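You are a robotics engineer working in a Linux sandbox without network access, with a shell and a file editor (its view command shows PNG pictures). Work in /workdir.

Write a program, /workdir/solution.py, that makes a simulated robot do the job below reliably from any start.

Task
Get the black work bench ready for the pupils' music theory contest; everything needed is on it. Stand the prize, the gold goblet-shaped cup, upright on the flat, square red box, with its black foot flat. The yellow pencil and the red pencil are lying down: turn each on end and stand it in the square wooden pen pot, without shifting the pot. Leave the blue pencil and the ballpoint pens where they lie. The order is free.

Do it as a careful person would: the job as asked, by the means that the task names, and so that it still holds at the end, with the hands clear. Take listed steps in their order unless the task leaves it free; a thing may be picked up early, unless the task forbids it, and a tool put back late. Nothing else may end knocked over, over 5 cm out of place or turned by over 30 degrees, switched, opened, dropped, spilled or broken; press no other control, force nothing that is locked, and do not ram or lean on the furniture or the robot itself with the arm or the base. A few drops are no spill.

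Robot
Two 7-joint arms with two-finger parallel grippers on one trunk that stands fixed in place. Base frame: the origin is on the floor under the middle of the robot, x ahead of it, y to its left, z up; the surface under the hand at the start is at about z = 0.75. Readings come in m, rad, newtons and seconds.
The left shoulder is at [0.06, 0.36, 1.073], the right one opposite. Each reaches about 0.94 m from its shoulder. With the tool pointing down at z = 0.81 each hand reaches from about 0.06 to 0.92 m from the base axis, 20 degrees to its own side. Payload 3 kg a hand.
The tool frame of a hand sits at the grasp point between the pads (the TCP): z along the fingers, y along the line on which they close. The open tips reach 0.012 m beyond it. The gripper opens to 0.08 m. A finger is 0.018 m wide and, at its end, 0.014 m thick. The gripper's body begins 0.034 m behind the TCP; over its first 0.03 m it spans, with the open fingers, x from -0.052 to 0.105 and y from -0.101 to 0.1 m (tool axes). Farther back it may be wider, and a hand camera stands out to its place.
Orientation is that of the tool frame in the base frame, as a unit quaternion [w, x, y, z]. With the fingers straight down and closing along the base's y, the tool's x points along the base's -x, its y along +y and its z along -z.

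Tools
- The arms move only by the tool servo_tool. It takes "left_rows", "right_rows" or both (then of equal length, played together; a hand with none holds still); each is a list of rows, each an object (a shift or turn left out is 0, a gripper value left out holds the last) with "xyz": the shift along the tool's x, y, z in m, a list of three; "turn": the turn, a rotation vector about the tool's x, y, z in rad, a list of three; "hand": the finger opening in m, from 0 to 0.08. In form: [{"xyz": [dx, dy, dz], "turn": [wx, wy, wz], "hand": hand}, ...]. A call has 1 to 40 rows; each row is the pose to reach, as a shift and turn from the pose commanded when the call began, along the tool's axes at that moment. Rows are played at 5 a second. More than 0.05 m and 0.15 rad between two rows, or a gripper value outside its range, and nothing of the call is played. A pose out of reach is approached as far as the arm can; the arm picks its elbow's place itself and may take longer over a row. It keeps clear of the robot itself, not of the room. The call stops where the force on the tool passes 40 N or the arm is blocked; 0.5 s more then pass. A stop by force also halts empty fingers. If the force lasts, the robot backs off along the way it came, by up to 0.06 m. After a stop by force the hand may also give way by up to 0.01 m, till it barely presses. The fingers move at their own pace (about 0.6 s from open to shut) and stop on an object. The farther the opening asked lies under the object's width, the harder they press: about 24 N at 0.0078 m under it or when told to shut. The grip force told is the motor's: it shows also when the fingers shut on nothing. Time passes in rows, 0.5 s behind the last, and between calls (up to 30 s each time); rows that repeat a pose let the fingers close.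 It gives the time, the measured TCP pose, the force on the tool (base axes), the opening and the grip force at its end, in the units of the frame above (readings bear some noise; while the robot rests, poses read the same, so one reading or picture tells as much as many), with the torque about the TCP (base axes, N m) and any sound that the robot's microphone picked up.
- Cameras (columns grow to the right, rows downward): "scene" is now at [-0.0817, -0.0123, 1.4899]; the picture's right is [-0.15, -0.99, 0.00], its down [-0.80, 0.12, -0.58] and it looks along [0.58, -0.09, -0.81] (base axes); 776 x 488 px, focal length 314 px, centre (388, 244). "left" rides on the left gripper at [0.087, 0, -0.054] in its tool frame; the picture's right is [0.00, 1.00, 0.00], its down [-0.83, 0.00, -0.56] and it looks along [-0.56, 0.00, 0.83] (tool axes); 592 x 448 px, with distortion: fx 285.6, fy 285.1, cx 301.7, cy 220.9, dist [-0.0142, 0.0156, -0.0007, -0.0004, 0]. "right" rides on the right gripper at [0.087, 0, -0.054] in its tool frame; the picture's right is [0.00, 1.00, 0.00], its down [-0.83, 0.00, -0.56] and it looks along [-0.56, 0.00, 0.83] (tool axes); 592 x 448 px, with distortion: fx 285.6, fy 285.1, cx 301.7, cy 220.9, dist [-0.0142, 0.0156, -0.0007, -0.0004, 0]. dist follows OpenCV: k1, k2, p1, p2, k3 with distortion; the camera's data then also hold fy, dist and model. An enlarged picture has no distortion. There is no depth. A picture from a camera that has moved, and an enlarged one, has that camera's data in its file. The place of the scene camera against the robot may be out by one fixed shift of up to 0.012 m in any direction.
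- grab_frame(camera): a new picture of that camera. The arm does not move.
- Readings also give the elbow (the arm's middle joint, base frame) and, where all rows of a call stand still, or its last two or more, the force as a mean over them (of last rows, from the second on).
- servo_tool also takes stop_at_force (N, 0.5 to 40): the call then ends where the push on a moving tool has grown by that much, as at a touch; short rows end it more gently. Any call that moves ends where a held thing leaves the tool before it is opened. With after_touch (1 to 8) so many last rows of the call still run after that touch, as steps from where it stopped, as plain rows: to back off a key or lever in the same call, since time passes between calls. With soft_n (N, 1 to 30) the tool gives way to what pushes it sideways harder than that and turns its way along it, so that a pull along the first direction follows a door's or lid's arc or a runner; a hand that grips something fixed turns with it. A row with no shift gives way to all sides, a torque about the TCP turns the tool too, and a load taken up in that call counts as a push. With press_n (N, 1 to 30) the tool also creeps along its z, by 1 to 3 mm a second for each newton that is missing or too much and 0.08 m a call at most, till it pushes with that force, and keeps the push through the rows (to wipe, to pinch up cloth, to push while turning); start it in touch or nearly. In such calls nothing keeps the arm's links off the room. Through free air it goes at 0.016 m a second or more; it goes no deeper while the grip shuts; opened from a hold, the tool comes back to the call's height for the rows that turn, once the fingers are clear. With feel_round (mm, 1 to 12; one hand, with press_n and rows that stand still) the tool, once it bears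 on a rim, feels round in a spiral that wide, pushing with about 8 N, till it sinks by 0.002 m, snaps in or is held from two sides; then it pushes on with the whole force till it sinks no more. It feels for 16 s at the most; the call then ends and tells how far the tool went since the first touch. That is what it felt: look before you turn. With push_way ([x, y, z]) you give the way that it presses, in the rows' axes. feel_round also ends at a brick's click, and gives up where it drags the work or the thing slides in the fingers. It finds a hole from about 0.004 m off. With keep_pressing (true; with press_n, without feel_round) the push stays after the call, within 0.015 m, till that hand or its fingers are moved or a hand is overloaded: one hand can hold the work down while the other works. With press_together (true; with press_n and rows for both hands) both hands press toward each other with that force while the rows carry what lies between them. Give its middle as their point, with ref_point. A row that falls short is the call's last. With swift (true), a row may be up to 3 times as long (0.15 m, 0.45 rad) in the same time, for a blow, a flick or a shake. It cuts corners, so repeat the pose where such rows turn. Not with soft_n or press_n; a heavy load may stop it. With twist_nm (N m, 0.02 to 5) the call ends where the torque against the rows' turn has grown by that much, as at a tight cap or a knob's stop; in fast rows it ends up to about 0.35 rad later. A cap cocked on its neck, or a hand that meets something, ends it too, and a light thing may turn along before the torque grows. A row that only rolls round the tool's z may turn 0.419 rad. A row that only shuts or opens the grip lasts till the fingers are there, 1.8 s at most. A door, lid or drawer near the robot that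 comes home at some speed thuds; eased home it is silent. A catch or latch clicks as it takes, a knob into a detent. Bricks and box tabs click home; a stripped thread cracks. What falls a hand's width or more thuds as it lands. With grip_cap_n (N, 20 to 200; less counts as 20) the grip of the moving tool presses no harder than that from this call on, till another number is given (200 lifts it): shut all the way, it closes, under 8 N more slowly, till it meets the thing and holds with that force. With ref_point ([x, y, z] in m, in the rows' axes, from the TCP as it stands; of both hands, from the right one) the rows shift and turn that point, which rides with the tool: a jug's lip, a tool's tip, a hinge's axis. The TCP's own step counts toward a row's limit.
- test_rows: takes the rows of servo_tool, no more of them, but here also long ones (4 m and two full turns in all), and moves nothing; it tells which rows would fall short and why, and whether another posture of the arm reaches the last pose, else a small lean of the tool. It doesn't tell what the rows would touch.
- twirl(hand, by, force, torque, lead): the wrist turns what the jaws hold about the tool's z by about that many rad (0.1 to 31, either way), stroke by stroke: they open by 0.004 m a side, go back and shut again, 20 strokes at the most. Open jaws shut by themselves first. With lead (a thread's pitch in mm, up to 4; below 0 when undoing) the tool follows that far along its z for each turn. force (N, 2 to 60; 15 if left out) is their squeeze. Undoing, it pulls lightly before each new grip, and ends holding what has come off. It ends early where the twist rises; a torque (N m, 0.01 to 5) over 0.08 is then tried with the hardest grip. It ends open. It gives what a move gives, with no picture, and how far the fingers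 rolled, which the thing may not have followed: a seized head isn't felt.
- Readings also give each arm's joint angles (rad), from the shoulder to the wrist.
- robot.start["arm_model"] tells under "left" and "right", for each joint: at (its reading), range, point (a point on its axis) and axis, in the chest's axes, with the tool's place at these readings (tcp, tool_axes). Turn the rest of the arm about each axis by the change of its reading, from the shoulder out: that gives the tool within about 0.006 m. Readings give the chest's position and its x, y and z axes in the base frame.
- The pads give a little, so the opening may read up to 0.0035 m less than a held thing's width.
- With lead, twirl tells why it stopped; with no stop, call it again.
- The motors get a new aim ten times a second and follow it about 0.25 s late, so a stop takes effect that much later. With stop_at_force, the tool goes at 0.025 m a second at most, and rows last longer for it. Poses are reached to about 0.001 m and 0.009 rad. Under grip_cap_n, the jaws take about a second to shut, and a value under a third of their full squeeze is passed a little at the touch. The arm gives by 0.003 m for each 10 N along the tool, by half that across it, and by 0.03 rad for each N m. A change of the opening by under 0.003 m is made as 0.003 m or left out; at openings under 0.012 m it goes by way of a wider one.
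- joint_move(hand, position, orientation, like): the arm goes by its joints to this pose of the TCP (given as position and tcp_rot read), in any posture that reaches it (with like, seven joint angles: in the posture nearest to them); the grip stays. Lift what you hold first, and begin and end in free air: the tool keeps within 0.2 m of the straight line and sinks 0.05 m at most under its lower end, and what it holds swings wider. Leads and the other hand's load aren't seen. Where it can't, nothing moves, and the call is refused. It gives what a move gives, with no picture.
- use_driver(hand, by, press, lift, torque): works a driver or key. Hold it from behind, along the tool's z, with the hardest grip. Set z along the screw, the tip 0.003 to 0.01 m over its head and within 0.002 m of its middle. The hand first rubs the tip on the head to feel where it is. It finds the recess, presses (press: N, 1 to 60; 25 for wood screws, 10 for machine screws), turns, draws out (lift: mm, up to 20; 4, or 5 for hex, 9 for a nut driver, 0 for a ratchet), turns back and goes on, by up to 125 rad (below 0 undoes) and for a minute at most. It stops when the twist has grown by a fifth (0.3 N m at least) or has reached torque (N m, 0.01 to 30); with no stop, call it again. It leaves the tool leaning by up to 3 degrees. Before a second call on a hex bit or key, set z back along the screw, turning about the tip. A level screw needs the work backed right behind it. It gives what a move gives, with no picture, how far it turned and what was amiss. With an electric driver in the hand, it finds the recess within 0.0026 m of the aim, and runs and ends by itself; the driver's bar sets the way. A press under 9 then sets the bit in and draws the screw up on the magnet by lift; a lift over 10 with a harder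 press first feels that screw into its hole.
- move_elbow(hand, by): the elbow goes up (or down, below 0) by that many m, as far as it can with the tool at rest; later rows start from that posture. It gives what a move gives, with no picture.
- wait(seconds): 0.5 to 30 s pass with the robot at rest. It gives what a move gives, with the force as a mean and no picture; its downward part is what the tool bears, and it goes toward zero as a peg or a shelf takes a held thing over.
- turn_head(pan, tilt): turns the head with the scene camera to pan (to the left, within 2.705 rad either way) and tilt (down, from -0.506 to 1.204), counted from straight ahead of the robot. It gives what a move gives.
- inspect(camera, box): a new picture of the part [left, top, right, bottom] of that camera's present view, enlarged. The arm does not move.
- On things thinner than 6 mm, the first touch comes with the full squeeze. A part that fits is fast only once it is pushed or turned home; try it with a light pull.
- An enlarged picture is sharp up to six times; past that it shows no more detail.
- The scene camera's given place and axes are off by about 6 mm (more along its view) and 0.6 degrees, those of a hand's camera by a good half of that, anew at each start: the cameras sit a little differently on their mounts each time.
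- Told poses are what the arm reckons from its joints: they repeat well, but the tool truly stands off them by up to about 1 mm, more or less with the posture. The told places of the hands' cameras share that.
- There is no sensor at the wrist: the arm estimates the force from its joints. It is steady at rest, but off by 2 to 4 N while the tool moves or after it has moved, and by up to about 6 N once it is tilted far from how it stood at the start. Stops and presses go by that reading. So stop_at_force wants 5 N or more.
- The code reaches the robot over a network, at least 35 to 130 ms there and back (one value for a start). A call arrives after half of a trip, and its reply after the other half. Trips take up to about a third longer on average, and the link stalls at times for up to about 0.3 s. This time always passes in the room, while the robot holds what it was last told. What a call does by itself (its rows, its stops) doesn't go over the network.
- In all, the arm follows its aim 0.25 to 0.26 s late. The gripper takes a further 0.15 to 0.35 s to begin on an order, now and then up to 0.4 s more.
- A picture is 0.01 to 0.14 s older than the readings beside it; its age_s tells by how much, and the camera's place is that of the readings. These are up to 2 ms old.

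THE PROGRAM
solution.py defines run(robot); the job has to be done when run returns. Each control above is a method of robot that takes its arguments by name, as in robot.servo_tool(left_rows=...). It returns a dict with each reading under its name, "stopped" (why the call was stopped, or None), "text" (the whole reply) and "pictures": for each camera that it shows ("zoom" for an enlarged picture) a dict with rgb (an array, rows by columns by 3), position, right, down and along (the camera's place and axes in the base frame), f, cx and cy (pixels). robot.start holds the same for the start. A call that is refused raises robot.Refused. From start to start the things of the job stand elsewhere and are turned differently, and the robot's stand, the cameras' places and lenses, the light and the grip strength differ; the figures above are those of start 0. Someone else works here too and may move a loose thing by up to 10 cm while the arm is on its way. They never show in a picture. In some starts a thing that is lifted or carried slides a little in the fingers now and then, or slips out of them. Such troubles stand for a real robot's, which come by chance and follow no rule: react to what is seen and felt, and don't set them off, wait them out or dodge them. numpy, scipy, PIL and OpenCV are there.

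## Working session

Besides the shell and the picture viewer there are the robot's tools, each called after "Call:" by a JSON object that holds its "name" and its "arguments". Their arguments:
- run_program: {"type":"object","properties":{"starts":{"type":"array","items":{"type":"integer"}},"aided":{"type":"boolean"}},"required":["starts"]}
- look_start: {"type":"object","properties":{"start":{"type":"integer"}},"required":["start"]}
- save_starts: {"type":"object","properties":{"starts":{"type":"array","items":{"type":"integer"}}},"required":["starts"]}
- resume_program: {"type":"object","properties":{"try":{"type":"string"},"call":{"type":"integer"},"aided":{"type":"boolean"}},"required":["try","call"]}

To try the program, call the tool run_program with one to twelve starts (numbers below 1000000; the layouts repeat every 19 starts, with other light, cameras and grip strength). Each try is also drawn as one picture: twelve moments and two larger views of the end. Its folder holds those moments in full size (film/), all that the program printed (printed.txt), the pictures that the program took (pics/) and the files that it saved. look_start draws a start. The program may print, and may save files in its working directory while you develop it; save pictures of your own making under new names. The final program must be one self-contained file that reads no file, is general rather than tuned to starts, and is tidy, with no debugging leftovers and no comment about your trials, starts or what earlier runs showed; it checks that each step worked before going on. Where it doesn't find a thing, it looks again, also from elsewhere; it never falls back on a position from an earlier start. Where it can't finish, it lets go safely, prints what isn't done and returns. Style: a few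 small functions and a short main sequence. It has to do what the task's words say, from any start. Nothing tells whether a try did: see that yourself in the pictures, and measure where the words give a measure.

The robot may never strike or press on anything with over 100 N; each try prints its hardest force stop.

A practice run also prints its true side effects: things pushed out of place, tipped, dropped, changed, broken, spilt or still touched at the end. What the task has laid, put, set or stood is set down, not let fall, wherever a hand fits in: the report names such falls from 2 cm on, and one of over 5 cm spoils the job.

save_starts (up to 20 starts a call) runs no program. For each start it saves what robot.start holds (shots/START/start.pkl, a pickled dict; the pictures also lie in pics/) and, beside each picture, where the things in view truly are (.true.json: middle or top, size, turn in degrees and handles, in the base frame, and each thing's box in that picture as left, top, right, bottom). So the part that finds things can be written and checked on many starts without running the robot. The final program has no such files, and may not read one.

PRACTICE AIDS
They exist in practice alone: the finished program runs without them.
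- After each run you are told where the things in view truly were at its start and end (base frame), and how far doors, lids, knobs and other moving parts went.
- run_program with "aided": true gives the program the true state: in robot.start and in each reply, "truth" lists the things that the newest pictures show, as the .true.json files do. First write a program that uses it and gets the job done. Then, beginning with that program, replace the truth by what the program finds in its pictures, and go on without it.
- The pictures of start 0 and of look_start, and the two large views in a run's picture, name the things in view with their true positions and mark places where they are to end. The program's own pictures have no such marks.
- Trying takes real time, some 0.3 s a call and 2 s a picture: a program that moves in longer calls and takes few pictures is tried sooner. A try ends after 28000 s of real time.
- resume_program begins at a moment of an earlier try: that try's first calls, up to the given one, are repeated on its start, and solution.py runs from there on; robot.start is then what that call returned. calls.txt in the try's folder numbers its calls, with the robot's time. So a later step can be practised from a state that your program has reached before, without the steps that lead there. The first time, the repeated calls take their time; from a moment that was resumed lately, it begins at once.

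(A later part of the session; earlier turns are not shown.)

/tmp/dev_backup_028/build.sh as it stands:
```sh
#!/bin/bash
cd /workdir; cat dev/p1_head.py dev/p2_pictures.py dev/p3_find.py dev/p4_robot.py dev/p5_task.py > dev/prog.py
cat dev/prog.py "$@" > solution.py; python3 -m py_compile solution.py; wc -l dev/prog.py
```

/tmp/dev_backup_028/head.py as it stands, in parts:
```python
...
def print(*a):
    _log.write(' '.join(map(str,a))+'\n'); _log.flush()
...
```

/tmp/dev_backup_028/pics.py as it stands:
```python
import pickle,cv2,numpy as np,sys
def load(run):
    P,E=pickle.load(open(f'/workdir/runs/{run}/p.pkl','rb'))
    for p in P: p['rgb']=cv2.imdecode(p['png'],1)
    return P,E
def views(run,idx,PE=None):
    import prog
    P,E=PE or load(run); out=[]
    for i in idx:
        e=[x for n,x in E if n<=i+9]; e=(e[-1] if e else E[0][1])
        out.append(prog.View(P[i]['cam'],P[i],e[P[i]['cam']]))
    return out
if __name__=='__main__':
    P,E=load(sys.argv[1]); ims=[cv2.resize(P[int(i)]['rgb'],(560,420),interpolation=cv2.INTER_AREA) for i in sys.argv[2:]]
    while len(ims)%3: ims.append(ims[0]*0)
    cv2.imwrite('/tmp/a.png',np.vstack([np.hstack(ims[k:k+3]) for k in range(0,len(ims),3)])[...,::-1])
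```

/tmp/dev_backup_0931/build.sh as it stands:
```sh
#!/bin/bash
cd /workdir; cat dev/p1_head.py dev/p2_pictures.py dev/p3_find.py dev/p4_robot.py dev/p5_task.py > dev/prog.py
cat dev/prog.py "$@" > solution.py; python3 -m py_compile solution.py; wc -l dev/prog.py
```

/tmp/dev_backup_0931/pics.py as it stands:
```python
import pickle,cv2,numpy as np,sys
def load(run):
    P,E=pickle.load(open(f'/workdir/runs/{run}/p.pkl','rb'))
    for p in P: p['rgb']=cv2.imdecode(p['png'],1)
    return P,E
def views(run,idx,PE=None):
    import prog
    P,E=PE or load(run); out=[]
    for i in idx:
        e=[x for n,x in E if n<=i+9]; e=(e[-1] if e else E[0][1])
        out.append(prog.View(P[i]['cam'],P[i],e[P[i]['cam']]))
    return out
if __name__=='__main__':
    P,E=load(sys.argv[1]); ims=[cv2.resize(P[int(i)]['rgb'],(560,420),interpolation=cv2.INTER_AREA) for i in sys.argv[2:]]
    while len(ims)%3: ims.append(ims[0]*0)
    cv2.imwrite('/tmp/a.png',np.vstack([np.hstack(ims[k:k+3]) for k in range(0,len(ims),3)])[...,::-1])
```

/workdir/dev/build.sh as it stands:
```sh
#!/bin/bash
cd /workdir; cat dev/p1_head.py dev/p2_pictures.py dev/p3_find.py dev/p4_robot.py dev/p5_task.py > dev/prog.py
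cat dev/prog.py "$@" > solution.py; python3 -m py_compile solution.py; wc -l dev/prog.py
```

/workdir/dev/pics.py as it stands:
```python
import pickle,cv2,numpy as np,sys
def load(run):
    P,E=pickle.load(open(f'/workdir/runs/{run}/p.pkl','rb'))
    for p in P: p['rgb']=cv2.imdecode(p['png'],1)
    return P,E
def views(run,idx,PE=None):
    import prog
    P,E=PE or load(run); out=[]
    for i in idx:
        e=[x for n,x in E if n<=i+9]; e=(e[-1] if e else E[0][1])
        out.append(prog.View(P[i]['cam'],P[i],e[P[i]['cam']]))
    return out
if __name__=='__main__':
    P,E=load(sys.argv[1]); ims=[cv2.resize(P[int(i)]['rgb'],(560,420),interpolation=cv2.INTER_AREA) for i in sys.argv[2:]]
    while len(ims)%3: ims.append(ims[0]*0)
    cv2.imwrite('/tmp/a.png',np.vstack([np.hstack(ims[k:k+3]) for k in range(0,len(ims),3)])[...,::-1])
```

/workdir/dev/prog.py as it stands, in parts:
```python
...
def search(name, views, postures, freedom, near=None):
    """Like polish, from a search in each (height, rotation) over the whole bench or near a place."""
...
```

Call:
{"name": "run_program", "arguments": {"starts": [5001,5002,5003,5004,5005,5006,5007,5008]}}

```text
start 5001: the program ran to its end; ended at 200 s after 125 calls; force stops 0; side effects: none; picture: runs/029_start5001/film.png
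truly, at the start (base frame, m): cup trophy middle [0.652, -0.22, 0.85], turned -108.0 degrees; medal box middle [0.491, -0.254, 0.767], turned -3.0 degrees; pencil middle [0.81, 0.252, 0.754], turned -6.0 degrees; pen pot top [0.64, 0.13, 0.755], turned 0.0 degrees; pencil middle [0.81, 0.217, 0.754], turned -2.0 degrees; pen pot middle [0.64, 0.13, 0.795], turned 0.0 degrees; battery tester test key middle [0.763, -0.12, 0.774], slid to -0.0 (shut 0.0, open 0.003); mobile phone home key middle [0.766, -0.257, 0.759], slid to -0.0 (shut 0.0, open 0.001); battery tester middle [0.798, -0.12, 0.761], turned -90.0 degrees; label printer power key middle [0.774, -0.394, 0.776], slid to -0.0 (shut 0.0, open 0.003); air conditioner remote battery cover middle [0.754, 0.04, 0.78], turned to 0.0 degrees (shut 0.0, open 115.0); label printer letter z key middle [0.799, -0.392, 0.776], slid to -0.0 (shut 0.0, open 0.003); mobile phone middle [0.83, -0.25, 0.754], turned -84.0 degrees; pencil middle [0.81, 0.182, 0.754], turned 2.0 degrees; label printer clear key middle [0.774, -0.44, 0.776], slid to -0.0 (shut 0.0, open 0.003); label printer letter x key middle [0.799, -0.409, 0.776], slid to -0.0 (shut 0.0, open 0.003)
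truly, at the end (base frame, m): cup trophy middle [0.49, -0.253, 0.885], turned -108.0 degrees; medal box middle [0.491, -0.254, 0.767], turned -3.0 degrees; pencil middle [0.673, 0.163, 0.834], turned -128.0 degrees; pen pot top [0.64, 0.13, 0.755], turned 0.0 degrees; pencil middle [0.607, 0.163, 0.834], turned -56.0 degrees; label printer power key middle [0.774, -0.394, 0.776], slid to -0.0 (shut 0.0, open 0.003); label printer clear key middle [0.774, -0.44, 0.776], slid to -0.0 (shut 0.0, open 0.003); label printer letter z key middle [0.799, -0.392, 0.776], slid to -0.0 (shut 0.0, open 0.003); label printer letter x key middle [0.799, -0.409, 0.776], slid to -0.0 (shut 0.0, open 0.003); label printer letter c key middle [0.799, -0.426, 0.776], slid to -0.0 (shut 0.0, open 0.003); label printer letter a key middle [0.817, -0.387, 0.776], slid to -0.0 (shut 0.0, open 0.003); label printer letter v key middle [0.799, -0.443, 0.776], slid to -0.0 (shut 0.0, open 0.003); label printer letter s key middle [0.817, -0.404, 0.776], slid to -0.0 (shut 0.0, open 0.003); label printer letter d key middle [0.817, -0.421, 0.776], slid to -0.0 (shut 0.0, open 0.003); label printer letter f key middle [0.817, -0.438, 0.776], slid to -0.0 (shut 0.0, open 0.003); label printer letter q key middle [0.835, -0.382, 0.776], slid to -0.0 (shut 0.0, open 0.003)
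truly, parts that move: battery tester test key slides from 0 (shut) to 3 (open) mm: -0 at the start, -0 to -0 on the way, -0 at the end; mobile phone home key slides from 0 (shut) to 1 (open) mm: -0 at the start, -0 to -0 on the way, -0 at the end; label printer power key slides from 0 (shut) to 3 (open) mm: -0 at the start, -0 to -0 on the way, -0 at the end; air conditioner remote battery cover turns from 0 (shut) to 115 (open) degrees: 0 at the start, 0 to 0 on the way, 0 at the end; label printer letter z key slides from 0 (shut) to 3 (open) mm: -0 at the start, -0 to -0 on the way, -0 at the end; label printer clear key slides from 0 (shut) to 3 (open) mm: -0 at the start, -0 to -0 on the way, -0 at the end; label printer letter x key slides from 0 (shut) to 3 (open) mm: -0 at the start, -0 to -0 on the way, -0 at the end; battery tester bay spring slides from 0 (shut) to 3 (open) mm: -0 at the start, -0 to -0 on the way, -0 at the end
200s All in place.

start 5002: the program ran to its end; ended at 292 s after 178 calls; force stops 0; side effects: none; picture: runs/029_start5002/film.png
truly, at the start (base frame, m): cup trophy middle [0.444, -0.221, 0.85], turned -68.0 degrees; medal box middle [0.608, -0.102, 0.767], turned 148.0 degrees; pencil middle [0.76, 0.202, 0.754], turned -6.0 degrees; pen pot top [0.59, 0.08, 0.755], turned 0.0 degrees; pencil middle [0.76, 0.167, 0.754], turned -2.0 degrees; pen pot middle [0.59, 0.08, 0.795], turned 0.0 degrees; battery tester test key middle [0.713, -0.17, 0.774], slid to -0.0 (shut 0.0, open 0.003); air conditioner remote battery cover middle [0.704, -0.01, 0.78], turned to 0.0 degrees (shut 0.0, open 115.0); pencil middle [0.76, 0.132, 0.754], turned 2.0 degrees; battery tester middle [0.748, -0.17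, 0.761], turned -90.0 degrees; air conditioner remote timer key middle [0.752, -0.026, 0.774], slid to -0.0 (shut 0.0, open 0.003); air conditioner remote cooler key middle [0.752, 0.006, 0.774], slid to -0.0 (shut 0.0, open 0.003); mobile phone home key middle [0.716, -0.307, 0.759], slid to -0.0 (shut 0.0, open 0.001); air conditioner remote swing key middle [0.776, -0.026, 0.774], slid to -0.0 (shut 0.0, open 0.003); air conditioner remote warmer key middle [0.776, 0.006, 0.774], slid to -0.0 (shut 0.0, open 0.003); air conditioner remote mode key middle [0.8, -0.026, 0.774], slid to -0.0 (shut 0.0, open 0.003)
truly, at the end (base frame, m): cup trophy middle [0.603, -0.102, 0.885], turned -68.0 degrees; medal box middle [0.608, -0.102, 0.767], turned 148.0 degrees; pencil middle [0.557, 0.113, 0.834], turned -36.0 degrees; pen pot top [0.59, 0.08, 0.755], turned 0.0 degrees; pencil middle [0.623, 0.113, 0.835], turned -139.0 degrees; label printer power key middle [0.724, -0.444, 0.776], slid to -0.0 (shut 0.0, open 0.003); label printer letter z key middle [0.749, -0.442, 0.776], slid to -0.0 (shut 0.0, open 0.003); label printer letter a key middle [0.767, -0.437, 0.776], slid to -0.0 (shut 0.0, open 0.003); label printer letter x key middle [0.749, -0.459, 0.776], slid to -0.0 (shut 0.0, open 0.003); mobile phone home key middle [0.716, -0.307, 0.759], slid to -0.0 (shut 0.0, open 0.001); label printer letter s key middle [0.767, -0.454, 0.776], slid to -0.0 (shut 0.0, open 0.003); label printer letter q key middle [0.785, -0.432, 0.776], slid to -0.0 (shut 0.0, open 0.003); label printer clear key middle [0.724, -0.49, 0.776], slid to -0.0 (shut 0.0, open 0.003); label printer letter c key middle [0.749, -0.476, 0.776], slid to -0.0 (shut 0.0, open 0.003); label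 printer letter w key middle [0.785, -0.449, 0.776], slid to -0.0 (shut 0.0, open 0.003); label printer letter d key middle [0.767, -0.471, 0.776], slid to -0.0 (shut 0.0, open 0.003)
truly, parts that move: battery tester test key slides from 0 (shut) to 3 (open) mm: -0 at the start, -0 to -0 on the way, -0 at the end; air conditioner remote battery cover turns from 0 (shut) to 115 (open) degrees: 0 at the start, 0 to 0 on the way, 0 at the end; air conditioner remote timer key slides from 0 (shut) to 3 (open) mm: -0 at the start, -0 to -0 on the way, -0 at the end; air conditioner remote cooler key slides from 0 (shut) to 3 (open) mm: -0 at the start, -0 to -0 on the way, -0 at the end; mobile phone home key slides from 0 (shut) to 1 (open) mm: -0 at the start, -0 to -0 on the way, -0 at the end; air conditioner remote swing key slides from 0 (shut) to 3 (open) mm: -0 at the start, -0 to -0 on the way, -0 at the end; air conditioner remote warmer key slides from 0 (shut) to 3 (open) mm: -0 at the start, -0 to -0 on the way, -0 at the end; air conditioner remote mode key slides from 0 (shut) to 3 (open) mm: -0 at the start, -0 to -0 on the way, -0 at the end
106s While placing the yellow pencil: the planned grasp no longer fits the yellow pencil
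260s While placing the yellow pencil: the yellow pencil is not seen in its place
292s All in place.

start 5003: the program ran to its end; ended at 211 s after 127 calls; force stops 0; side effects: none; picture: runs/029_start5003/film.png
truly, at the start (base frame, m): cup trophy middle [0.559, -0.191, 0.85], turned 151.0 degrees; medal box middle [0.667, -0.356, 0.767], turned 124.0 degrees; pencil middle [0.81, 0.252, 0.754], turned -6.0 degrees; pen pot top [0.64, 0.13, 0.755], turned 0.0 degrees; pencil middle [0.81, 0.217, 0.754], turned -2.0 degrees; battery tester test key middle [0.763, -0.12, 0.774], slid to -0.0 (shut 0.0, open 0.003); mobile phone home key middle [0.766, -0.257, 0.759], slid to -0.0 (shut 0.0, open 0.001); battery tester middle [0.798, -0.12, 0.761], turned -90.0 degrees; battery tester bay spring middle [0.83, -0.095, 0.768], slid to -0.0 (shut 0.0, open 0.003); mobile phone middle [0.83, -0.25, 0.754], turned -84.0 degrees; pen pot middle [0.64, 0.13, 0.795], turned 0.0 degrees; air conditioner remote battery cover middle [0.754, 0.04, 0.78], turned to 0.0 degrees (shut 0.0, open 115.0); label printer power key middle [0.774, -0.394, 0.776], slid to -0.0 (shut 0.0, open 0.003); label printer letter z key middle [0.799, -0.392, 0.776], slid to -0.0 (shut 0.0, open 0.003); air conditioner remote timer key middle [0.802, 0.024, 0.774], slid to -0.0 (shut 0.0, open 0.003); label printer letter a key middle [0.817, -0.387, 0.776], slid to -0.0 (shut 0.0, open 0.003)
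truly, at the end (base frame, m): cup trophy middle [0.663, -0.355, 0.885], turned 151.0 degrees; medal box middle [0.667, -0.356, 0.767], turned 124.0 degrees; pencil middle [0.673, 0.163, 0.835], turned -135.0 degrees; pencil middle [0.607, 0.162, 0.834], turned -52.0 degrees; label printer power key middle [0.774, -0.394, 0.776], slid to -0.0 (shut 0.0, open 0.003); label printer clear key middle [0.774, -0.44, 0.776], slid to -0.0 (shut 0.0, open 0.003); label printer letter z key middle [0.799, -0.392, 0.776], slid to -0.0 (shut 0.0, open 0.003); label printer letter x key middle [0.799, -0.409, 0.776], slid to -0.0 (shut 0.0, open 0.003); label printer letter c key middle [0.799, -0.426, 0.776], slid to -0.0 (shut 0.0, open 0.003); label printer letter a key middle [0.817, -0.387, 0.776], slid to -0.0 (shut 0.0, open 0.003); label printer letter v key middle [0.799, -0.443, 0.776], slid to -0.0 (shut 0.0, open 0.003); label printer letter s key middle [0.817, -0.404, 0.776], slid to -0.0 (shut 0.0, open 0.003); label printer letter d key middle [0.817, -0.421, 0.776], slid to -0.0 (shut 0.0, open 0.003); label printer letter f key middle [0.817, -0.438, 0.776], slid to -0.0 (shut 0.0, open 0.003); label printer letter q key middle [0.835, -0.382, 0.776], slid to -0.0 (shut 0.0, open 0.003); label printer letter w key middle [0.835, -0.399, 0.776], slid to -0.0 (shut 0.0, open 0.003)
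truly, parts that move: battery tester test key slides from 0 (shut) to 3 (open) mm: -0 at the start, -0 to -0 on the way, -0 at the end; mobile phone home key slides from 0 (shut) to 1 (open) mm: -0 at the start, -0 to -0 on the way, -0 at the end; battery tester bay spring slides from 0 (shut) to 3 (open) mm: -0 at the start, -0 to -0 on the way, -0 at the end; air conditioner remote battery cover turns from 0 (shut) to 115 (open) degrees: 0 at the start, 0 to 0 on the way, 0 at the end; label printer power key slides from 0 (shut) to 3 (open) mm: -0 at the start, -0 to -0 on the way, -0 at the end; label printer letter z key slides from 0 (shut) to 3 (open) mm: -0 at the start, -0 to -0 on the way, -0 at the end; air conditioner remote timer key slides from 0 (shut) to 3 (open) mm: -0 at the start, -0 to -0 on the way, -0 at the end; label printer letter a key slides from 0 (shut) to 3 (open) mm: -0 at the start, -0 to -0 on the way, -0 at the end
210s All in place.

start 5004: the program ran to its end; ended at 212 s after 132 calls; force stops 0; side effects: none; picture: runs/029_start5004/film.png
truly, at the start (base frame, m): cup trophy middle [0.422, -0.07, 0.85], turned -131.0 degrees; medal box middle [0.584, -0.435, 0.767], turned -167.0 degrees; pencil middle [0.71, 0.152, 0.754], turned -6.0 degrees; pen pot top [0.54, 0.03, 0.755], turned 0.0 degrees; pencil middle [0.71, 0.117, 0.754], turned -2.0 degrees; battery tester test key middle [0.663, -0.22, 0.774], slid to -0.0 (shut 0.0, open 0.003); mobile phone home key middle [0.666, -0.357, 0.759], slid to -0.0 (shut 0.0, open 0.001); pen pot middle [0.54, 0.03, 0.795], turned 0.0 degrees; battery tester middle [0.698, -0.22, 0.761], turned -90.0 degrees; label printer power key middle [0.674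, -0.494, 0.776], slid to -0.0 (shut 0.0, open 0.003); mobile phone middle [0.73, -0.35, 0.754], turned -84.0 degrees; battery tester bay spring middle [0.73, -0.195, 0.768], slid to -0.0 (shut 0.0, open 0.003); label printer letter z key middle [0.699, -0.492, 0.776], slid to -0.0 (shut 0.0, open 0.003); label printer letter a key middle [0.717, -0.487, 0.776], slid to -0.0 (shut 0.0, open 0.003); label printer letter x key middle [0.699, -0.509, 0.776], slid to -0.0 (shut 0.0, open 0.003); label printer letter q key middle [0.735, -0.482, 0.776], slid to -0.0 (shut 0.0, open 0.003)
truly, at the end (base frame, m): cup trophy middle [0.58, -0.434, 0.885], turned -132.0 degrees; medal box middle [0.584, -0.435, 0.767], turned -167.0 degrees; pencil middle [0.573, 0.063, 0.835], turned -126.0 degrees; pencil middle [0.507, 0.059, 0.835], turned -29.0 degrees; mobile phone home key middle [0.666, -0.357, 0.759], slid to -0.0 (shut 0.0, open 0.001); mobile phone middle [0.73, -0.35, 0.754], turned -84.0 degrees; battery tester test key middle [0.663, -0.22, 0.774], slid to -0.0 (shut 0.0, open 0.003); battery tester middle [0.698, -0.22, 0.761], turned -90.0 degrees; label printer clear key middle [0.674, -0.54, 0.776], slid to -0.0 (shut 0.0, open 0.003); label printer battery cover middle [0.801, -0.505, 0.782], turned to 0.0 degrees (shut 0.0, open 115.0); battery tester bay spring middle [0.73, -0.195, 0.768], slid to -0.0 (shut 0.0, open 0.003); label printer middle [0.762, -0.56, 0.771], turned -90.0 degrees; label printer print key middle [0.674, -0.615, 0.776], slid to -0.0 (shut 0.0, open 0.003); headphones middle [0.572, 0.595, 0.77], turned 100.0 degrees
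truly, parts that move: battery tester test key slides from 0 (shut) to 3 (open) mm: -0 at the start, -0 to -0 on the way, -0 at the end; mobile phone home key slides from 0 (shut) to 1 (open) mm: -0 at the start, -0 to -0 on the way, -0 at the end; label printer power key slides from 0 (shut) to 3 (open) mm: -0 at the start, -0 to -0 on the way, -0 at the end; battery tester bay spring slides from 0 (shut) to 3 (open) mm: -0 at the start, -0 to -0 on the way, -0 at the end; label printer letter z key slides from 0 (shut) to 3 (open) mm: -0 at the start, -0 to -0 on the way, -0 at the end; label printer letter a key slides from 0 (shut) to 3 (open) mm: -0 at the start, -0 to -0 on the way, -0 at the end; label printer letter x key slides from 0 (shut) to 3 (open) mm: -0 at the start, -0 to -0 on the way, -0 at the end; label printer letter q key slides from 0 (shut) to 3 (open) mm: -0 at the start, -0 to -0 on the way, -0 at the end
211s All in place.

start 5005: the program ran to its end; ended at 202 s after 129 calls; force stops 0; side effects: none; picture: runs/029_start5005/film.png
truly, at the start (base frame, m): cup trophy middle [0.487, -0.071, 0.85], turned -84.0 degrees; medal box middle [0.483, -0.27, 0.767], turned 0.0 degrees; pencil middle [0.71, 0.152, 0.754], turned -6.0 degrees; pen pot top [0.54, 0.03, 0.755], turned 0.0 degrees; pencil middle [0.71, 0.117, 0.754], turned -2.0 degrees; pen pot middle [0.54, 0.03, 0.795], turned 0.0 degrees; battery tester test key middle [0.663, -0.22, 0.774], slid to -0.0 (shut 0.0, open 0.003); pencil middle [0.71, 0.082, 0.754], turned 2.0 degrees; air conditioner remote battery cover middle [0.654, -0.06, 0.78], turned to 0.0 degrees (shut 0.0, open 115.0); battery tester middle [0.698, -0.22, 0.761], turned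 -90.0 degrees; air conditioner remote cooler key middle [0.702, -0.044, 0.774], slid to -0.0 (shut 0.0, open 0.003); air conditioner remote timer key middle [0.702, -0.076, 0.774], slid to -0.0 (shut 0.0, open 0.003); mobile phone home key middle [0.666, -0.357, 0.759], slid to -0.0 (shut 0.0, open 0.001); air conditioner remote swing key middle [0.726, -0.076, 0.774], slid to -0.0 (shut 0.0, open 0.003); air conditioner remote warmer key middle [0.726, -0.044, 0.774], slid to -0.0 (shut 0.0, open 0.003); air conditioner remote mode key middle [0.75, -0.076, 0.774], slid to -0.0 (shut 0.0, open 0.003)
truly, at the end (base frame, m): cup trophy middle [0.481, -0.269, 0.885], turned -84.0 degrees; medal box middle [0.483, -0.27, 0.767], turned 0.0 degrees; pencil middle [0.573, 0.063, 0.835], turned -130.0 degrees; pen pot top [0.54, 0.03, 0.755], turned 0.0 degrees; pencil middle [0.507, 0.063, 0.835], turned -51.0 degrees; mobile phone home key middle [0.666, -0.357, 0.759], slid to -0.0 (shut 0.0, open 0.001); label printer power key middle [0.674, -0.494, 0.776], slid to -0.0 (shut 0.0, open 0.003); battery tester test key middle [0.663, -0.22, 0.774], slid to -0.0 (shut 0.0, open 0.003); mobile phone middle [0.73, -0.35, 0.754], turned -84.0 degrees; battery tester middle [0.698, -0.22, 0.761], turned -90.0 degrees; label printer clear key middle [0.674, -0.54, 0.776], slid to -0.0 (shut 0.0, open 0.003); label printer battery cover middle [0.801, -0.505, 0.782], turned to 0.0 degrees (shut 0.0, open 115.0); battery tester bay spring middle [0.73, -0.195, 0.768], slid to -0.0 (shut 0.0, open 0.003); label printer middle [0.762, -0.56, 0.771], turned -90.0 degrees; headphones middle [0.572, 0.595, 0.77], turned 100.0 degrees; label printer print key middle [0.674,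 -0.615, 0.776], slid to -0.0 (shut 0.0, open 0.003)
truly, parts that move: battery tester test key slides from 0 (shut) to 3 (open) mm: -0 at the start, -0 to -0 on the way, -0 at the end; air conditioner remote battery cover turns from 0 (shut) to 115 (open) degrees: 0 at the start, 0 to 0 on the way, 0 at the end; air conditioner remote cooler key slides from 0 (shut) to 3 (open) mm: -0 at the start, -0 to -0 on the way, -0 at the end; air conditioner remote timer key slides from 0 (shut) to 3 (open) mm: -0 at the start, -0 to -0 on the way, -0 at the end; mobile phone home key slides from 0 (shut) to 1 (open) mm: -0 at the start, -0 to -0 on the way, -0 at the end; air conditioner remote swing key slides from 0 (shut) to 3 (open) mm: -0 at the start, -0 to -0 on the way, -0 at the end; air conditioner remote warmer key slides from 0 (shut) to 3 (open) mm: -0 at the start, -0 to -0 on the way, -0 at the end; air conditioner remote mode key slides from 0 (shut) to 3 (open) mm: -0 at the start, -0 to -0 on the way, -0 at the end
201s All in place.

start 5006: the program ran to its end; ended at 216 s after 127 calls; force stops 0; side effects: none; picture: runs/029_start5006/film.png
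truly, at the start (base frame, m): cup trophy middle [0.447, 0.113, 0.85], turned 156.0 degrees; medal box middle [0.5, -0.151, 0.767], turned -124.0 degrees; pencil middle [0.76, 0.252, 0.754], turned -6.0 degrees; pencil middle [0.76, 0.217, 0.754], turned -2.0 degrees; pen pot middle [0.59, 0.13, 0.795], turned 0.0 degrees; battery tester test key middle [0.713, -0.12, 0.774], slid to -0.0 (shut 0.0, open 0.003); battery tester middle [0.748, -0.12, 0.761], turned -90.0 degrees; air conditioner remote battery cover middle [0.704, 0.04, 0.78], turned to 0.0 degrees (shut 0.0, open 115.0); mobile phone home key middle [0.716, -0.257, 0.759], slid to -0.0 (shut 0.0, open 0.001); air conditioner remote timer key middle [0.752, 0.024, 0.774], slid to -0.0 (shut 0.0, open 0.003); air conditioner remote swing key middle [0.776, 0.024, 0.774], slid to -0.0 (shut 0.0, open 0.003); air conditioner remote cooler key middle [0.752, 0.056, 0.774], slid to -0.0 (shut 0.0, open 0.003); air conditioner remote mode key middle [0.8, 0.024, 0.774], slid to -0.0 (shut 0.0, open 0.003); mobile phone middle [0.78, -0.25, 0.754], turned -84.0 degrees; air conditioner remote warmer key middle [0.776, 0.056, 0.774], slid to -0.0 (shut 0.0, open 0.003); air conditioner remote middle [0.77, 0.04, 0.761], turned -90.0 degrees
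truly, at the end (base frame, m): cup trophy middle [0.495, -0.15, 0.885], turned 156.0 degrees; medal box middle [0.5, -0.151, 0.767], turned -124.0 degrees; pencil middle [0.623, 0.163, 0.835], turned -129.0 degrees; pencil middle [0.557, 0.163, 0.835], turned -56.0 degrees; label printer power key middle [0.724, -0.394, 0.776], slid to -0.0 (shut 0.0, open 0.003); label printer letter z key middle [0.749, -0.392, 0.776], slid to -0.0 (shut 0.0, open 0.003); label printer letter x key middle [0.749, -0.409, 0.776], slid to -0.0 (shut 0.0, open 0.003); label printer clear key middle [0.724, -0.44, 0.776], slid to -0.0 (shut 0.0, open 0.003); label printer letter a key middle [0.767, -0.387, 0.776], slid to -0.0 (shut 0.0, open 0.003); label printer letter c key middle [0.749, -0.426, 0.776], slid to -0.0 (shut 0.0, open 0.003); label printer letter s key middle [0.767, -0.404, 0.776], slid to -0.0 (shut 0.0, open 0.003); label printer letter v key middle [0.749, -0.443, 0.776], slid to -0.0 (shut 0.0, open 0.003); label printer letter d key middle [0.767, -0.421, 0.776], slid to -0.0 (shut 0.0, open 0.003); label printer letter q key middle [0.785, -0.382, 0.776], slid to -0.0 (shut 0.0, open 0.003); label printer letter w key middle [0.785, -0.399, 0.776], slid to -0.0 (shut 0.0, open 0.003); label printer letter f key middle [0.767, -0.438, 0.776], slid to -0.0 (shut 0.0, open 0.003)
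truly, parts that move: battery tester test key slides from 0 (shut) to 3 (open) mm: -0 at the start, -0 to -0 on the way, -0 at the end; air conditioner remote battery cover turns from 0 (shut) to 115 (open) degrees: 0 at the start, 0 to 0 on the way, 0 at the end; mobile phone home key slides from 0 (shut) to 1 (open) mm: -0 at the start, -0 to -0 on the way, -0 at the end; air conditioner remote timer key slides from 0 (shut) to 3 (open) mm: -0 at the start, -0 to -0 on the way, -0 at the end; air conditioner remote swing key slides from 0 (shut) to 3 (open) mm: -0 at the start, -0 to -0 on the way, -0 at the end; air conditioner remote cooler key slides from 0 (shut) to 3 (open) mm: -0 at the start, -0 to -0 on the way, -0 at the end; air conditioner remote mode key slides from 0 (shut) to 3 (open) mm: -0 at the start, -0 to -0 on the way, -0 at the end; air conditioner remote warmer key slides from 0 (shut) to 3 (open) mm: -0 at the start, -0 to -0 on the way, -0 at the end
215s All in place.

start 5007: the program ran to its end; ended at 345 s after 200 calls; force stops 0; side effects: none; picture: runs/029_start5007/film.png
truly, at the start (base frame, m): cup trophy middle [0.533, 0.126, 0.85], turned -44.0 degrees; medal box middle [0.556, -0.116, 0.767], turned -71.0 degrees; pencil middle [0.81, 0.252, 0.754], turned -6.0 degrees; pencil middle [0.81, 0.217, 0.754], turned -2.0 degrees; battery tester test key middle [0.763, -0.12, 0.774], slid to -0.0 (shut 0.0, open 0.003); pen pot middle [0.64, 0.13, 0.795], turned 0.0 degrees; mobile phone home key middle [0.766, -0.257, 0.759], slid to -0.0 (shut 0.0, open 0.001); battery tester middle [0.798, -0.12, 0.761], turned -90.0 degrees; air conditioner remote battery cover middle [0.754, 0.04, 0.78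], turned to 0.0 degrees (shut 0.0, open 115.0)
truly, at the end (base frame, m): cup trophy middle [0.552, -0.115, 0.885], turned -44.0 degrees; medal box middle [0.556, -0.116, 0.767], turned -71.0 degrees; pencil middle [0.673, 0.163, 0.835], turned -131.0 degrees; pencil middle [0.607, 0.163, 0.835], turned -43.0 degrees; label printer power key middle [0.774, -0.394, 0.776], slid to -0.0 (shut 0.0, open 0.003); label printer clear key middle [0.774, -0.44, 0.776], slid to -0.0 (shut 0.0, open 0.003); label printer letter z key middle [0.799, -0.392, 0.776], slid to -0.0 (shut 0.0, open 0.003); label printer letter x key middle [0.799, -0.409, 0.776], slid to -0.0 (shut 0.0, open 0.003); label printer letter c key middle [0.799, -0.426, 0.776], slid to -0.0 (shut 0.0, open 0.003); label printer letter a key middle [0.817, -0.387, 0.776], slid to -0.0 (shut 0.0, open 0.003); label printer letter v key middle [0.799, -0.443, 0.776], slid to -0.0 (shut 0.0, open 0.003); label printer letter s key middle [0.817, -0.404, 0.776], slid to -0.0 (shut 0.0, open 0.003); label printer letter d key middle [0.817, -0.421, 0.776], slid to -0.0 (shut 0.0, open 0.003); label printer letter f key middle [0.817, -0.438, 0.776], slid to -0.0 (shut 0.0, open 0.003); label printer letter q key middle [0.835, -0.382, 0.776], slid to -0.0 (shut 0.0, open 0.003); label printer letter w key middle [0.835, -0.399, 0.776], slid to -0.0 (shut 0.0, open 0.003)
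truly, parts that move: battery tester test key slides from 0 (shut) to 3 (open) mm: -0 at the start, -0 to -0 on the way, -0 at the end; mobile phone home key slides from 0 (shut) to 1 (open) mm: -0 at the start, -0 to -0 on the way, -0 at the end; air conditioner remote battery cover turns from 0 (shut) to 115 (open) degrees: 0 at the start, 0 to 0 on the way, 0 at the end; label printer power key slides from 0 (shut) to 3 (open) mm: -0 at the start, -0 to -0 on the way, -0 at the end; label printer clear key slides from 0 (shut) to 3 (open) mm: -0 at the start, -0 to -0 on the way, -0 at the end; label printer letter z key slides from 0 (shut) to 3 (open) mm: -0 at the start, -0 to -0 on the way, -0 at the end; label printer letter x key slides from 0 (shut) to 3 (open) mm: -0 at the start, -0 to -0 on the way, -0 at the end; label printer letter c key slides from 0 (shut) to 3 (open) mm: -0 at the start, -0 to -0 on the way, -0 at the end
177s While placing the red pencil: stopped in row 7 (left hand): the held thing left the tool; the commanded pose i
243s While placing the red pencil: the planned grasp no longer fits the red pencil
344s All in place.

start 5008: the program ran to its end; ended at 264 s after 156 calls; force stops 0; side effects: none; picture: runs/029_start5008/film.png
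truly, at the start (base frame, m): cup trophy middle [0.493, -0.056, 0.85], turned 22.0 degrees; medal box middle [0.52, -0.324, 0.767], turned -135.0 degrees; pencil middle [0.76, 0.202, 0.754], turned -6.0 degrees; pencil middle [0.76, 0.167, 0.754], turned -2.0 degrees; pen pot middle [0.59, 0.08, 0.795], turned 0.0 degrees; battery tester test key middle [0.713, -0.17, 0.774], slid to -0.0 (shut 0.0, open 0.003); pencil middle [0.76, 0.132, 0.754], turned 2.0 degrees; mobile phone home key middle [0.716, -0.307, 0.759], slid to -0.0 (shut 0.0, open 0.001); air conditioner remote battery cover middle [0.704, -0.01, 0.78], turned to 0.0 degrees (shut 0.0, open 115.0); battery tester middle [0.748, -0.17, 0.761], turned -90.0 degrees; air conditioner remote cooler key middle [0.752, 0.006, 0.774], slid to -0.0 (shut 0.0, open 0.003)
truly, at the end (base frame, m): cup trophy middle [0.52, -0.326, 0.885], turned 22.0 degrees; medal box middle [0.52, -0.324, 0.767], turned -135.0 degrees; pencil middle [0.557, 0.112, 0.834], turned -52.0 degrees; pencil middle [0.623, 0.11, 0.835], turned -156.0 degrees; label printer power key middle [0.724, -0.444, 0.776], slid to -0.0 (shut 0.0, open 0.003); label printer letter z key middle [0.749, -0.442, 0.776], slid to -0.0 (shut 0.0, open 0.003); label printer letter a key middle [0.767, -0.437, 0.776], slid to -0.0 (shut 0.0, open 0.003); mobile phone home key middle [0.716, -0.307, 0.759], slid to -0.0 (shut 0.0, open 0.001); label printer letter q key middle [0.785, -0.432, 0.776], slid to -0.0 (shut 0.0, open 0.003); label printer letter w key middle [0.785, -0.449, 0.776], slid to -0.0 (shut 0.0, open 0.003); mobile phone middle [0.78, -0.3, 0.754], turned -84.0 degrees; battery tester test key middle [0.713, -0.17, 0.774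], slid to -0.0 (shut 0.0, open 0.003); label printer battery cover middle [0.851, -0.455, 0.782], turned to 0.0 degrees (shut 0.0, open 115.0); label printer print key middle [0.724, -0.565, 0.776], slid to -0.0 (shut 0.0, open 0.003); label printer middle [0.812, -0.51, 0.771], turned -90.0 degrees; battery tester middle [0.748, -0.17, 0.761], turned -90.0 degrees
truly, parts that move: battery tester test key slides from 0 (shut) to 3 (open) mm: -0 at the start, -0 to -0 on the way, -0 at the end; mobile phone home key slides from 0 (shut) to 1 (open) mm: -0 at the start, -0 to -0 on the way, -0 at the end; air conditioner remote battery cover turns from 0 (shut) to 115 (open) degrees: 0 at the start, 0 to 0 on the way, 0 at the end; air conditioner remote cooler key slides from 0 (shut) to 3 (open) mm: -0 at the start, -0 to -0 on the way, -0 at the end; label printer power key slides from 0 (shut) to 3 (open) mm: -0 at the start, -0 to -0 on the way, -0 at the end; label printer letter z key slides from 0 (shut) to 3 (open) mm: -0 at the start, -0 to -0 on the way, -0 at the end; label printer letter a key slides from 0 (shut) to 3 (open) mm: -0 at the start, -0 to -0 on the way, -0 at the end; label printer letter x key slides from 0 (shut) to 3 (open) mm: -0 at the start, -0 to -0 on the way, -0 at the end
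109s While placing the yellow pencil: the planned grasp no longer fits the yellow pencil
264s All in place.
```

```bash
cd /workdir && grep -B7 -A40 "not seen in its" runs/029_start5002/log.txt | grep -E "see|PRINT" | cut -c1-150; python3 - <<'EOF'
import re,glob,collections,numpy as np
st=collections.defaultdict(list); none=[]
for f in sorted(glob.glob('/workdir/runs/02[789]_start*/log.txt')):
    for l in open(f):
        m=re.match(r'\s+see (\d+) (\w+) (.*)',l)
        if not m: continue
        if 'NONE' in l: none.append((f.split('/')[3],l.strip())); continue
        fits=[int(x) for x in re.search(r'(-?\d+(?:/-?\d+)+)',m[3])[1].split('/')]
        s=sorted(fits); st[m[2],len(fits)].append((s[-1],s[-2],f.split('/')[3],m[1]))
for k,v in sorted(st.items()): print(k,len(v),'min best',sorted(v)[:2],'min 2nd',sorted(v,key=lambda x:x[1])[:2])
print(len(none)); [print(n) for n in none[:12]]
EOF
```

```text
     see 62 pot [0.5898 0.0825 0.795 ] yaw 449.5 75/61/25  0.1s
     see 62 box [ 0.6064 -0.103   0.767 ] yaw 237.3 46/30/48  0.1s
     see 62 cup [ 0.6047 -0.1027  0.885 ] lean 0 hd 0   0.1s
     see 62 yellow NONE 162/0/11
     see 62 red [0.6216 0.112  0.8253] lean 10 hd 47 136/75/17  0.3s
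PRINT While placing the yellow pencil: the yellow pencil is not seen in its place
     see 71 pot [0.59   0.0826 0.795 ] yaw 539.9 81/48/72/62/64/30/48/20/73  0.2s
     see 71 box [ 0.6065 -0.1027  0.767 ] yaw 237.7 47/16/24/30/47/50/55/50/46  0.2s
     see 71 cup [ 0.6026 -0.1024  0.885 ] lean 0 hd 0   0.3s
     see 71 yellow [0.5594 0.1125 0.8274] lean 12 hd 143 83/88/104/79/94/72/73/-2/75  1.5s
     see 71 red [0.6212 0.1113 0.8247] lean 10 hd 47 116/88/48/76/149/30/78/12/121  1.5s
PRINT All in place.Traceback (most recent call last):
  File "<stdin>", line 8, in <module>
TypeError: 'NoneType' object is not subscriptable
```

```bash
cd /workdir && python3 - <<'EOF'
import re,glob,collections,numpy as np
st=collections.defaultdict(list); none=[]
for f in sorted(glob.glob('/workdir/runs/02[789]_start*/log.txt')):
    for l in open(f):
        m=re.match(r'\s+see (\d+) (\w+) (.*)',l)
        if not m: continue
        if 'NONE' in l: none.append((f.split('/')[3],l.strip())); continue
        g=re.search(r'(-?\d+(?:/-?\d+)+)',m[3])
        if not g: continue
        s=sorted(int(x) for x in g[1].split('/')); st[m[2],len(s)].append((s[-1],s[-2],f.split('/')[3][9:],m[1]))
for k,v in sorted(st.items()): print(k,len(v),'min best',sorted(v)[:2],'min 2nd',sorted(v,key=lambda x:x[1])[:2])
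print(len(none)); [print(n) for n in none[:12]]
EOF
python3 dev/pics.py 029_start5002 60 61 62 2>&1 | tail -1
```

```text
('box', 3) 163 min best [(39, 38, '125', '35'), (39, 38, '125', '47')] min 2nd [(68, 5, '127', '56'), (77, 24, '129', '14')]
('box', 9) 45 min best [(46, 43, '114', '53'), (46, 44, '114', '68')] min 2nd [(46, 43, '114', '53'), (46, 44, '114', '68')]
('cup', 3) 54 min best [(60, 54, '118', '20'), (60, 57, '116', '20')] min 2nd [(65, 52, '132', '17'), (62, 53, '118', '17')]
('cup', 9) 30 min best [(55, 49, '127', '23'), (57, 49, '127', '8')] min 2nd [(66, 41, '132', '8'), (82, 43, '121', '56')]
('pot', 3) 308 min best [(47, 29, '5007', '14'), (49, 37, '127', '56')] min 2nd [(51, 6, '5006', '14'), (53, 10, '123', '14')]
('pot', 9) 45 min best [(71, 67, '128', '8'), (75, 75, '127', '50')] min 2nd [(71, 67, '128', '8'), (77, 72, '121', '56')]
('red', 3) 182 min best [(73, 72, '120', '47'), (73, 73, '132', '47')] min 2nd [(153, 23, '121', '62'), (76, 40, '116', '47')]
('red', 9) 45 min best [(94, 87, '121', '56'), (124, 122, '127', '86')] min 2nd [(94, 87, '121', '56'), (163, 118, '124', '68')]
('yellow', 3) 178 min best [(79, 78, '118', '62'), (80, 71, '116', '35')] min 2nd [(123, 36, '5008', '29'), (145, 42, '124', '29')]
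('yellow', 9) 45 min best [(104, 94, '5002', '71'), (108, 101, '124', '68')] min 2nd [(104, 94, '5002', '71'), (108, 101, '124', '68')]
1
('029_start5002', 'see 62 yellow NONE 162/0/11')
```

View /tmp/a.png

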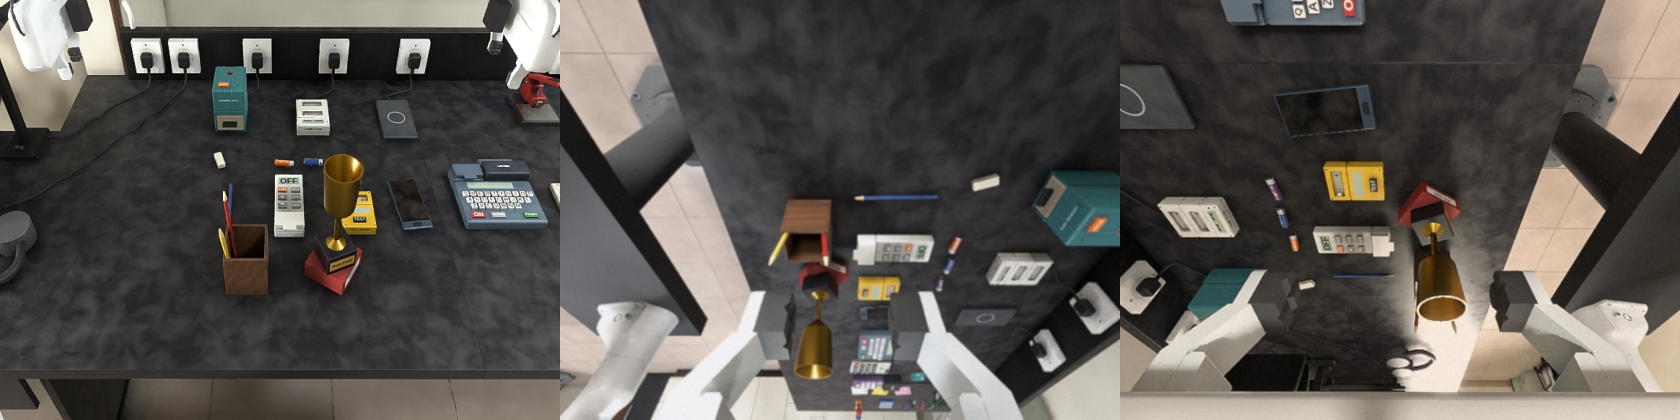

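```bash
cd /workdir && dev/build.sh && grep -n -E "open\(|pickle|truth|import |print\(|#" solution.py | cut -c1-140 && tail -45 solution.py && cp solution.py /tmp/solution_final_a.py
```

```text
915 dev/prog.py
7:from contextlib import suppress
8:from functools import cache
9:from itertools import combinations, product
11:import cv2
12:import numpy as np
13:from scipy.optimize import least_squares, minimize
14:from scipy.spatial.transform import Rotation as Rot
18:LOW = 0.032  # things up to this height hinder a grasp, but do not lift it
22:PAINT, CONE = 0.14, 0.02  # a pencil's painted length and its bare tip
28:# hue range in degrees, saturation range, and the chroma from which a pixel counts in full
32:# poses of the left hand, mirrored for the right one; the last is out of the other hand's way
54:# ---------------------------------------------------------------- geometry
158:# ---------------------------------------------------------------- pictures and their calibration
269:# ---------------------------------------------------------------- finding things
271:# a body's colour and its convex parts, each with the weight of its outline
277:# which of a body's six numbers a fit may change, and how readily
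439:# ---------------------------------------------------------------- the robot
677:# ---------------------------------------------------------------- grasping and placing
702:# ---------------------------------------------------------------- the cup
744:# ---------------------------------------------------------------- the pencils
880:# ---------------------------------------------------------------- the job
902:        print(f"While placing {THINGS[name]}: {problem}")
915:    print("Not in place: " + ", ".join(undone) if undone else "All in place.")
            nudge_pencil(rig, arm, name)
        raise
    goal = rig.line_up(arm, "pot", in_pot, POT_H + CONE + 0.008)
    arm.descend(raised(goal, CONE + 0.008))
    require(arm.touch_down(CONE + 0.02) and arm.holding, f"{THINGS[name]} did not reach the pot's floor")
    arm.release()
    arm.move(arm.pose + np.r_[attitude(arm.pose).apply(-0.06 * UP), 0, 0, 0], pace=0.5)


# ---------------------------------------------------------------- the job

JOBS = {"cup": (place_cup, cup_stands), "yellow": (stand_pencil, pencil_stands), "red": (stand_pencil, pencil_stands)}


def is_done(rig, name):
    try:
        return JOBS[name][1](rig, name)
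    except Retry:
        return False


def attempt(rig, name):
    """Do one job and check it; after any trouble, empty the hands and look at everything anew."""
    done = [other for other in JOBS if is_done(rig, other)] + [name]
    rig.attempts[name] += 1
    try:
        JOBS[name][0](rig, name)
        rig.overview()
        for other in done:
            require(is_done(rig, other), f"{THINGS[other]} is not seen in its place")
    except Retry as problem:
        print(f"While placing {THINGS[name]}: {problem}")
        for arm in (rig.left, rig.right):
            arm.put_back(rig.relief(but=arm.load))
        rig.survey()


def run(robot):
    """Survey the bench, and take the jobs in turn until each is seen to be done or has had its attempts."""
    rig = Rig(robot)
    rig.survey()
    while todo := [name for name in JOBS if rig.attempts[name] < ATTEMPTS and not is_done(rig, name)]:
        attempt(rig, min(todo, key=rig.attempts.get))
    undone = [THINGS[name] for name in JOBS if not is_done(rig, name)]
    print("Not in place: " + ", ".join(undone) if undone else "All in place.")
```

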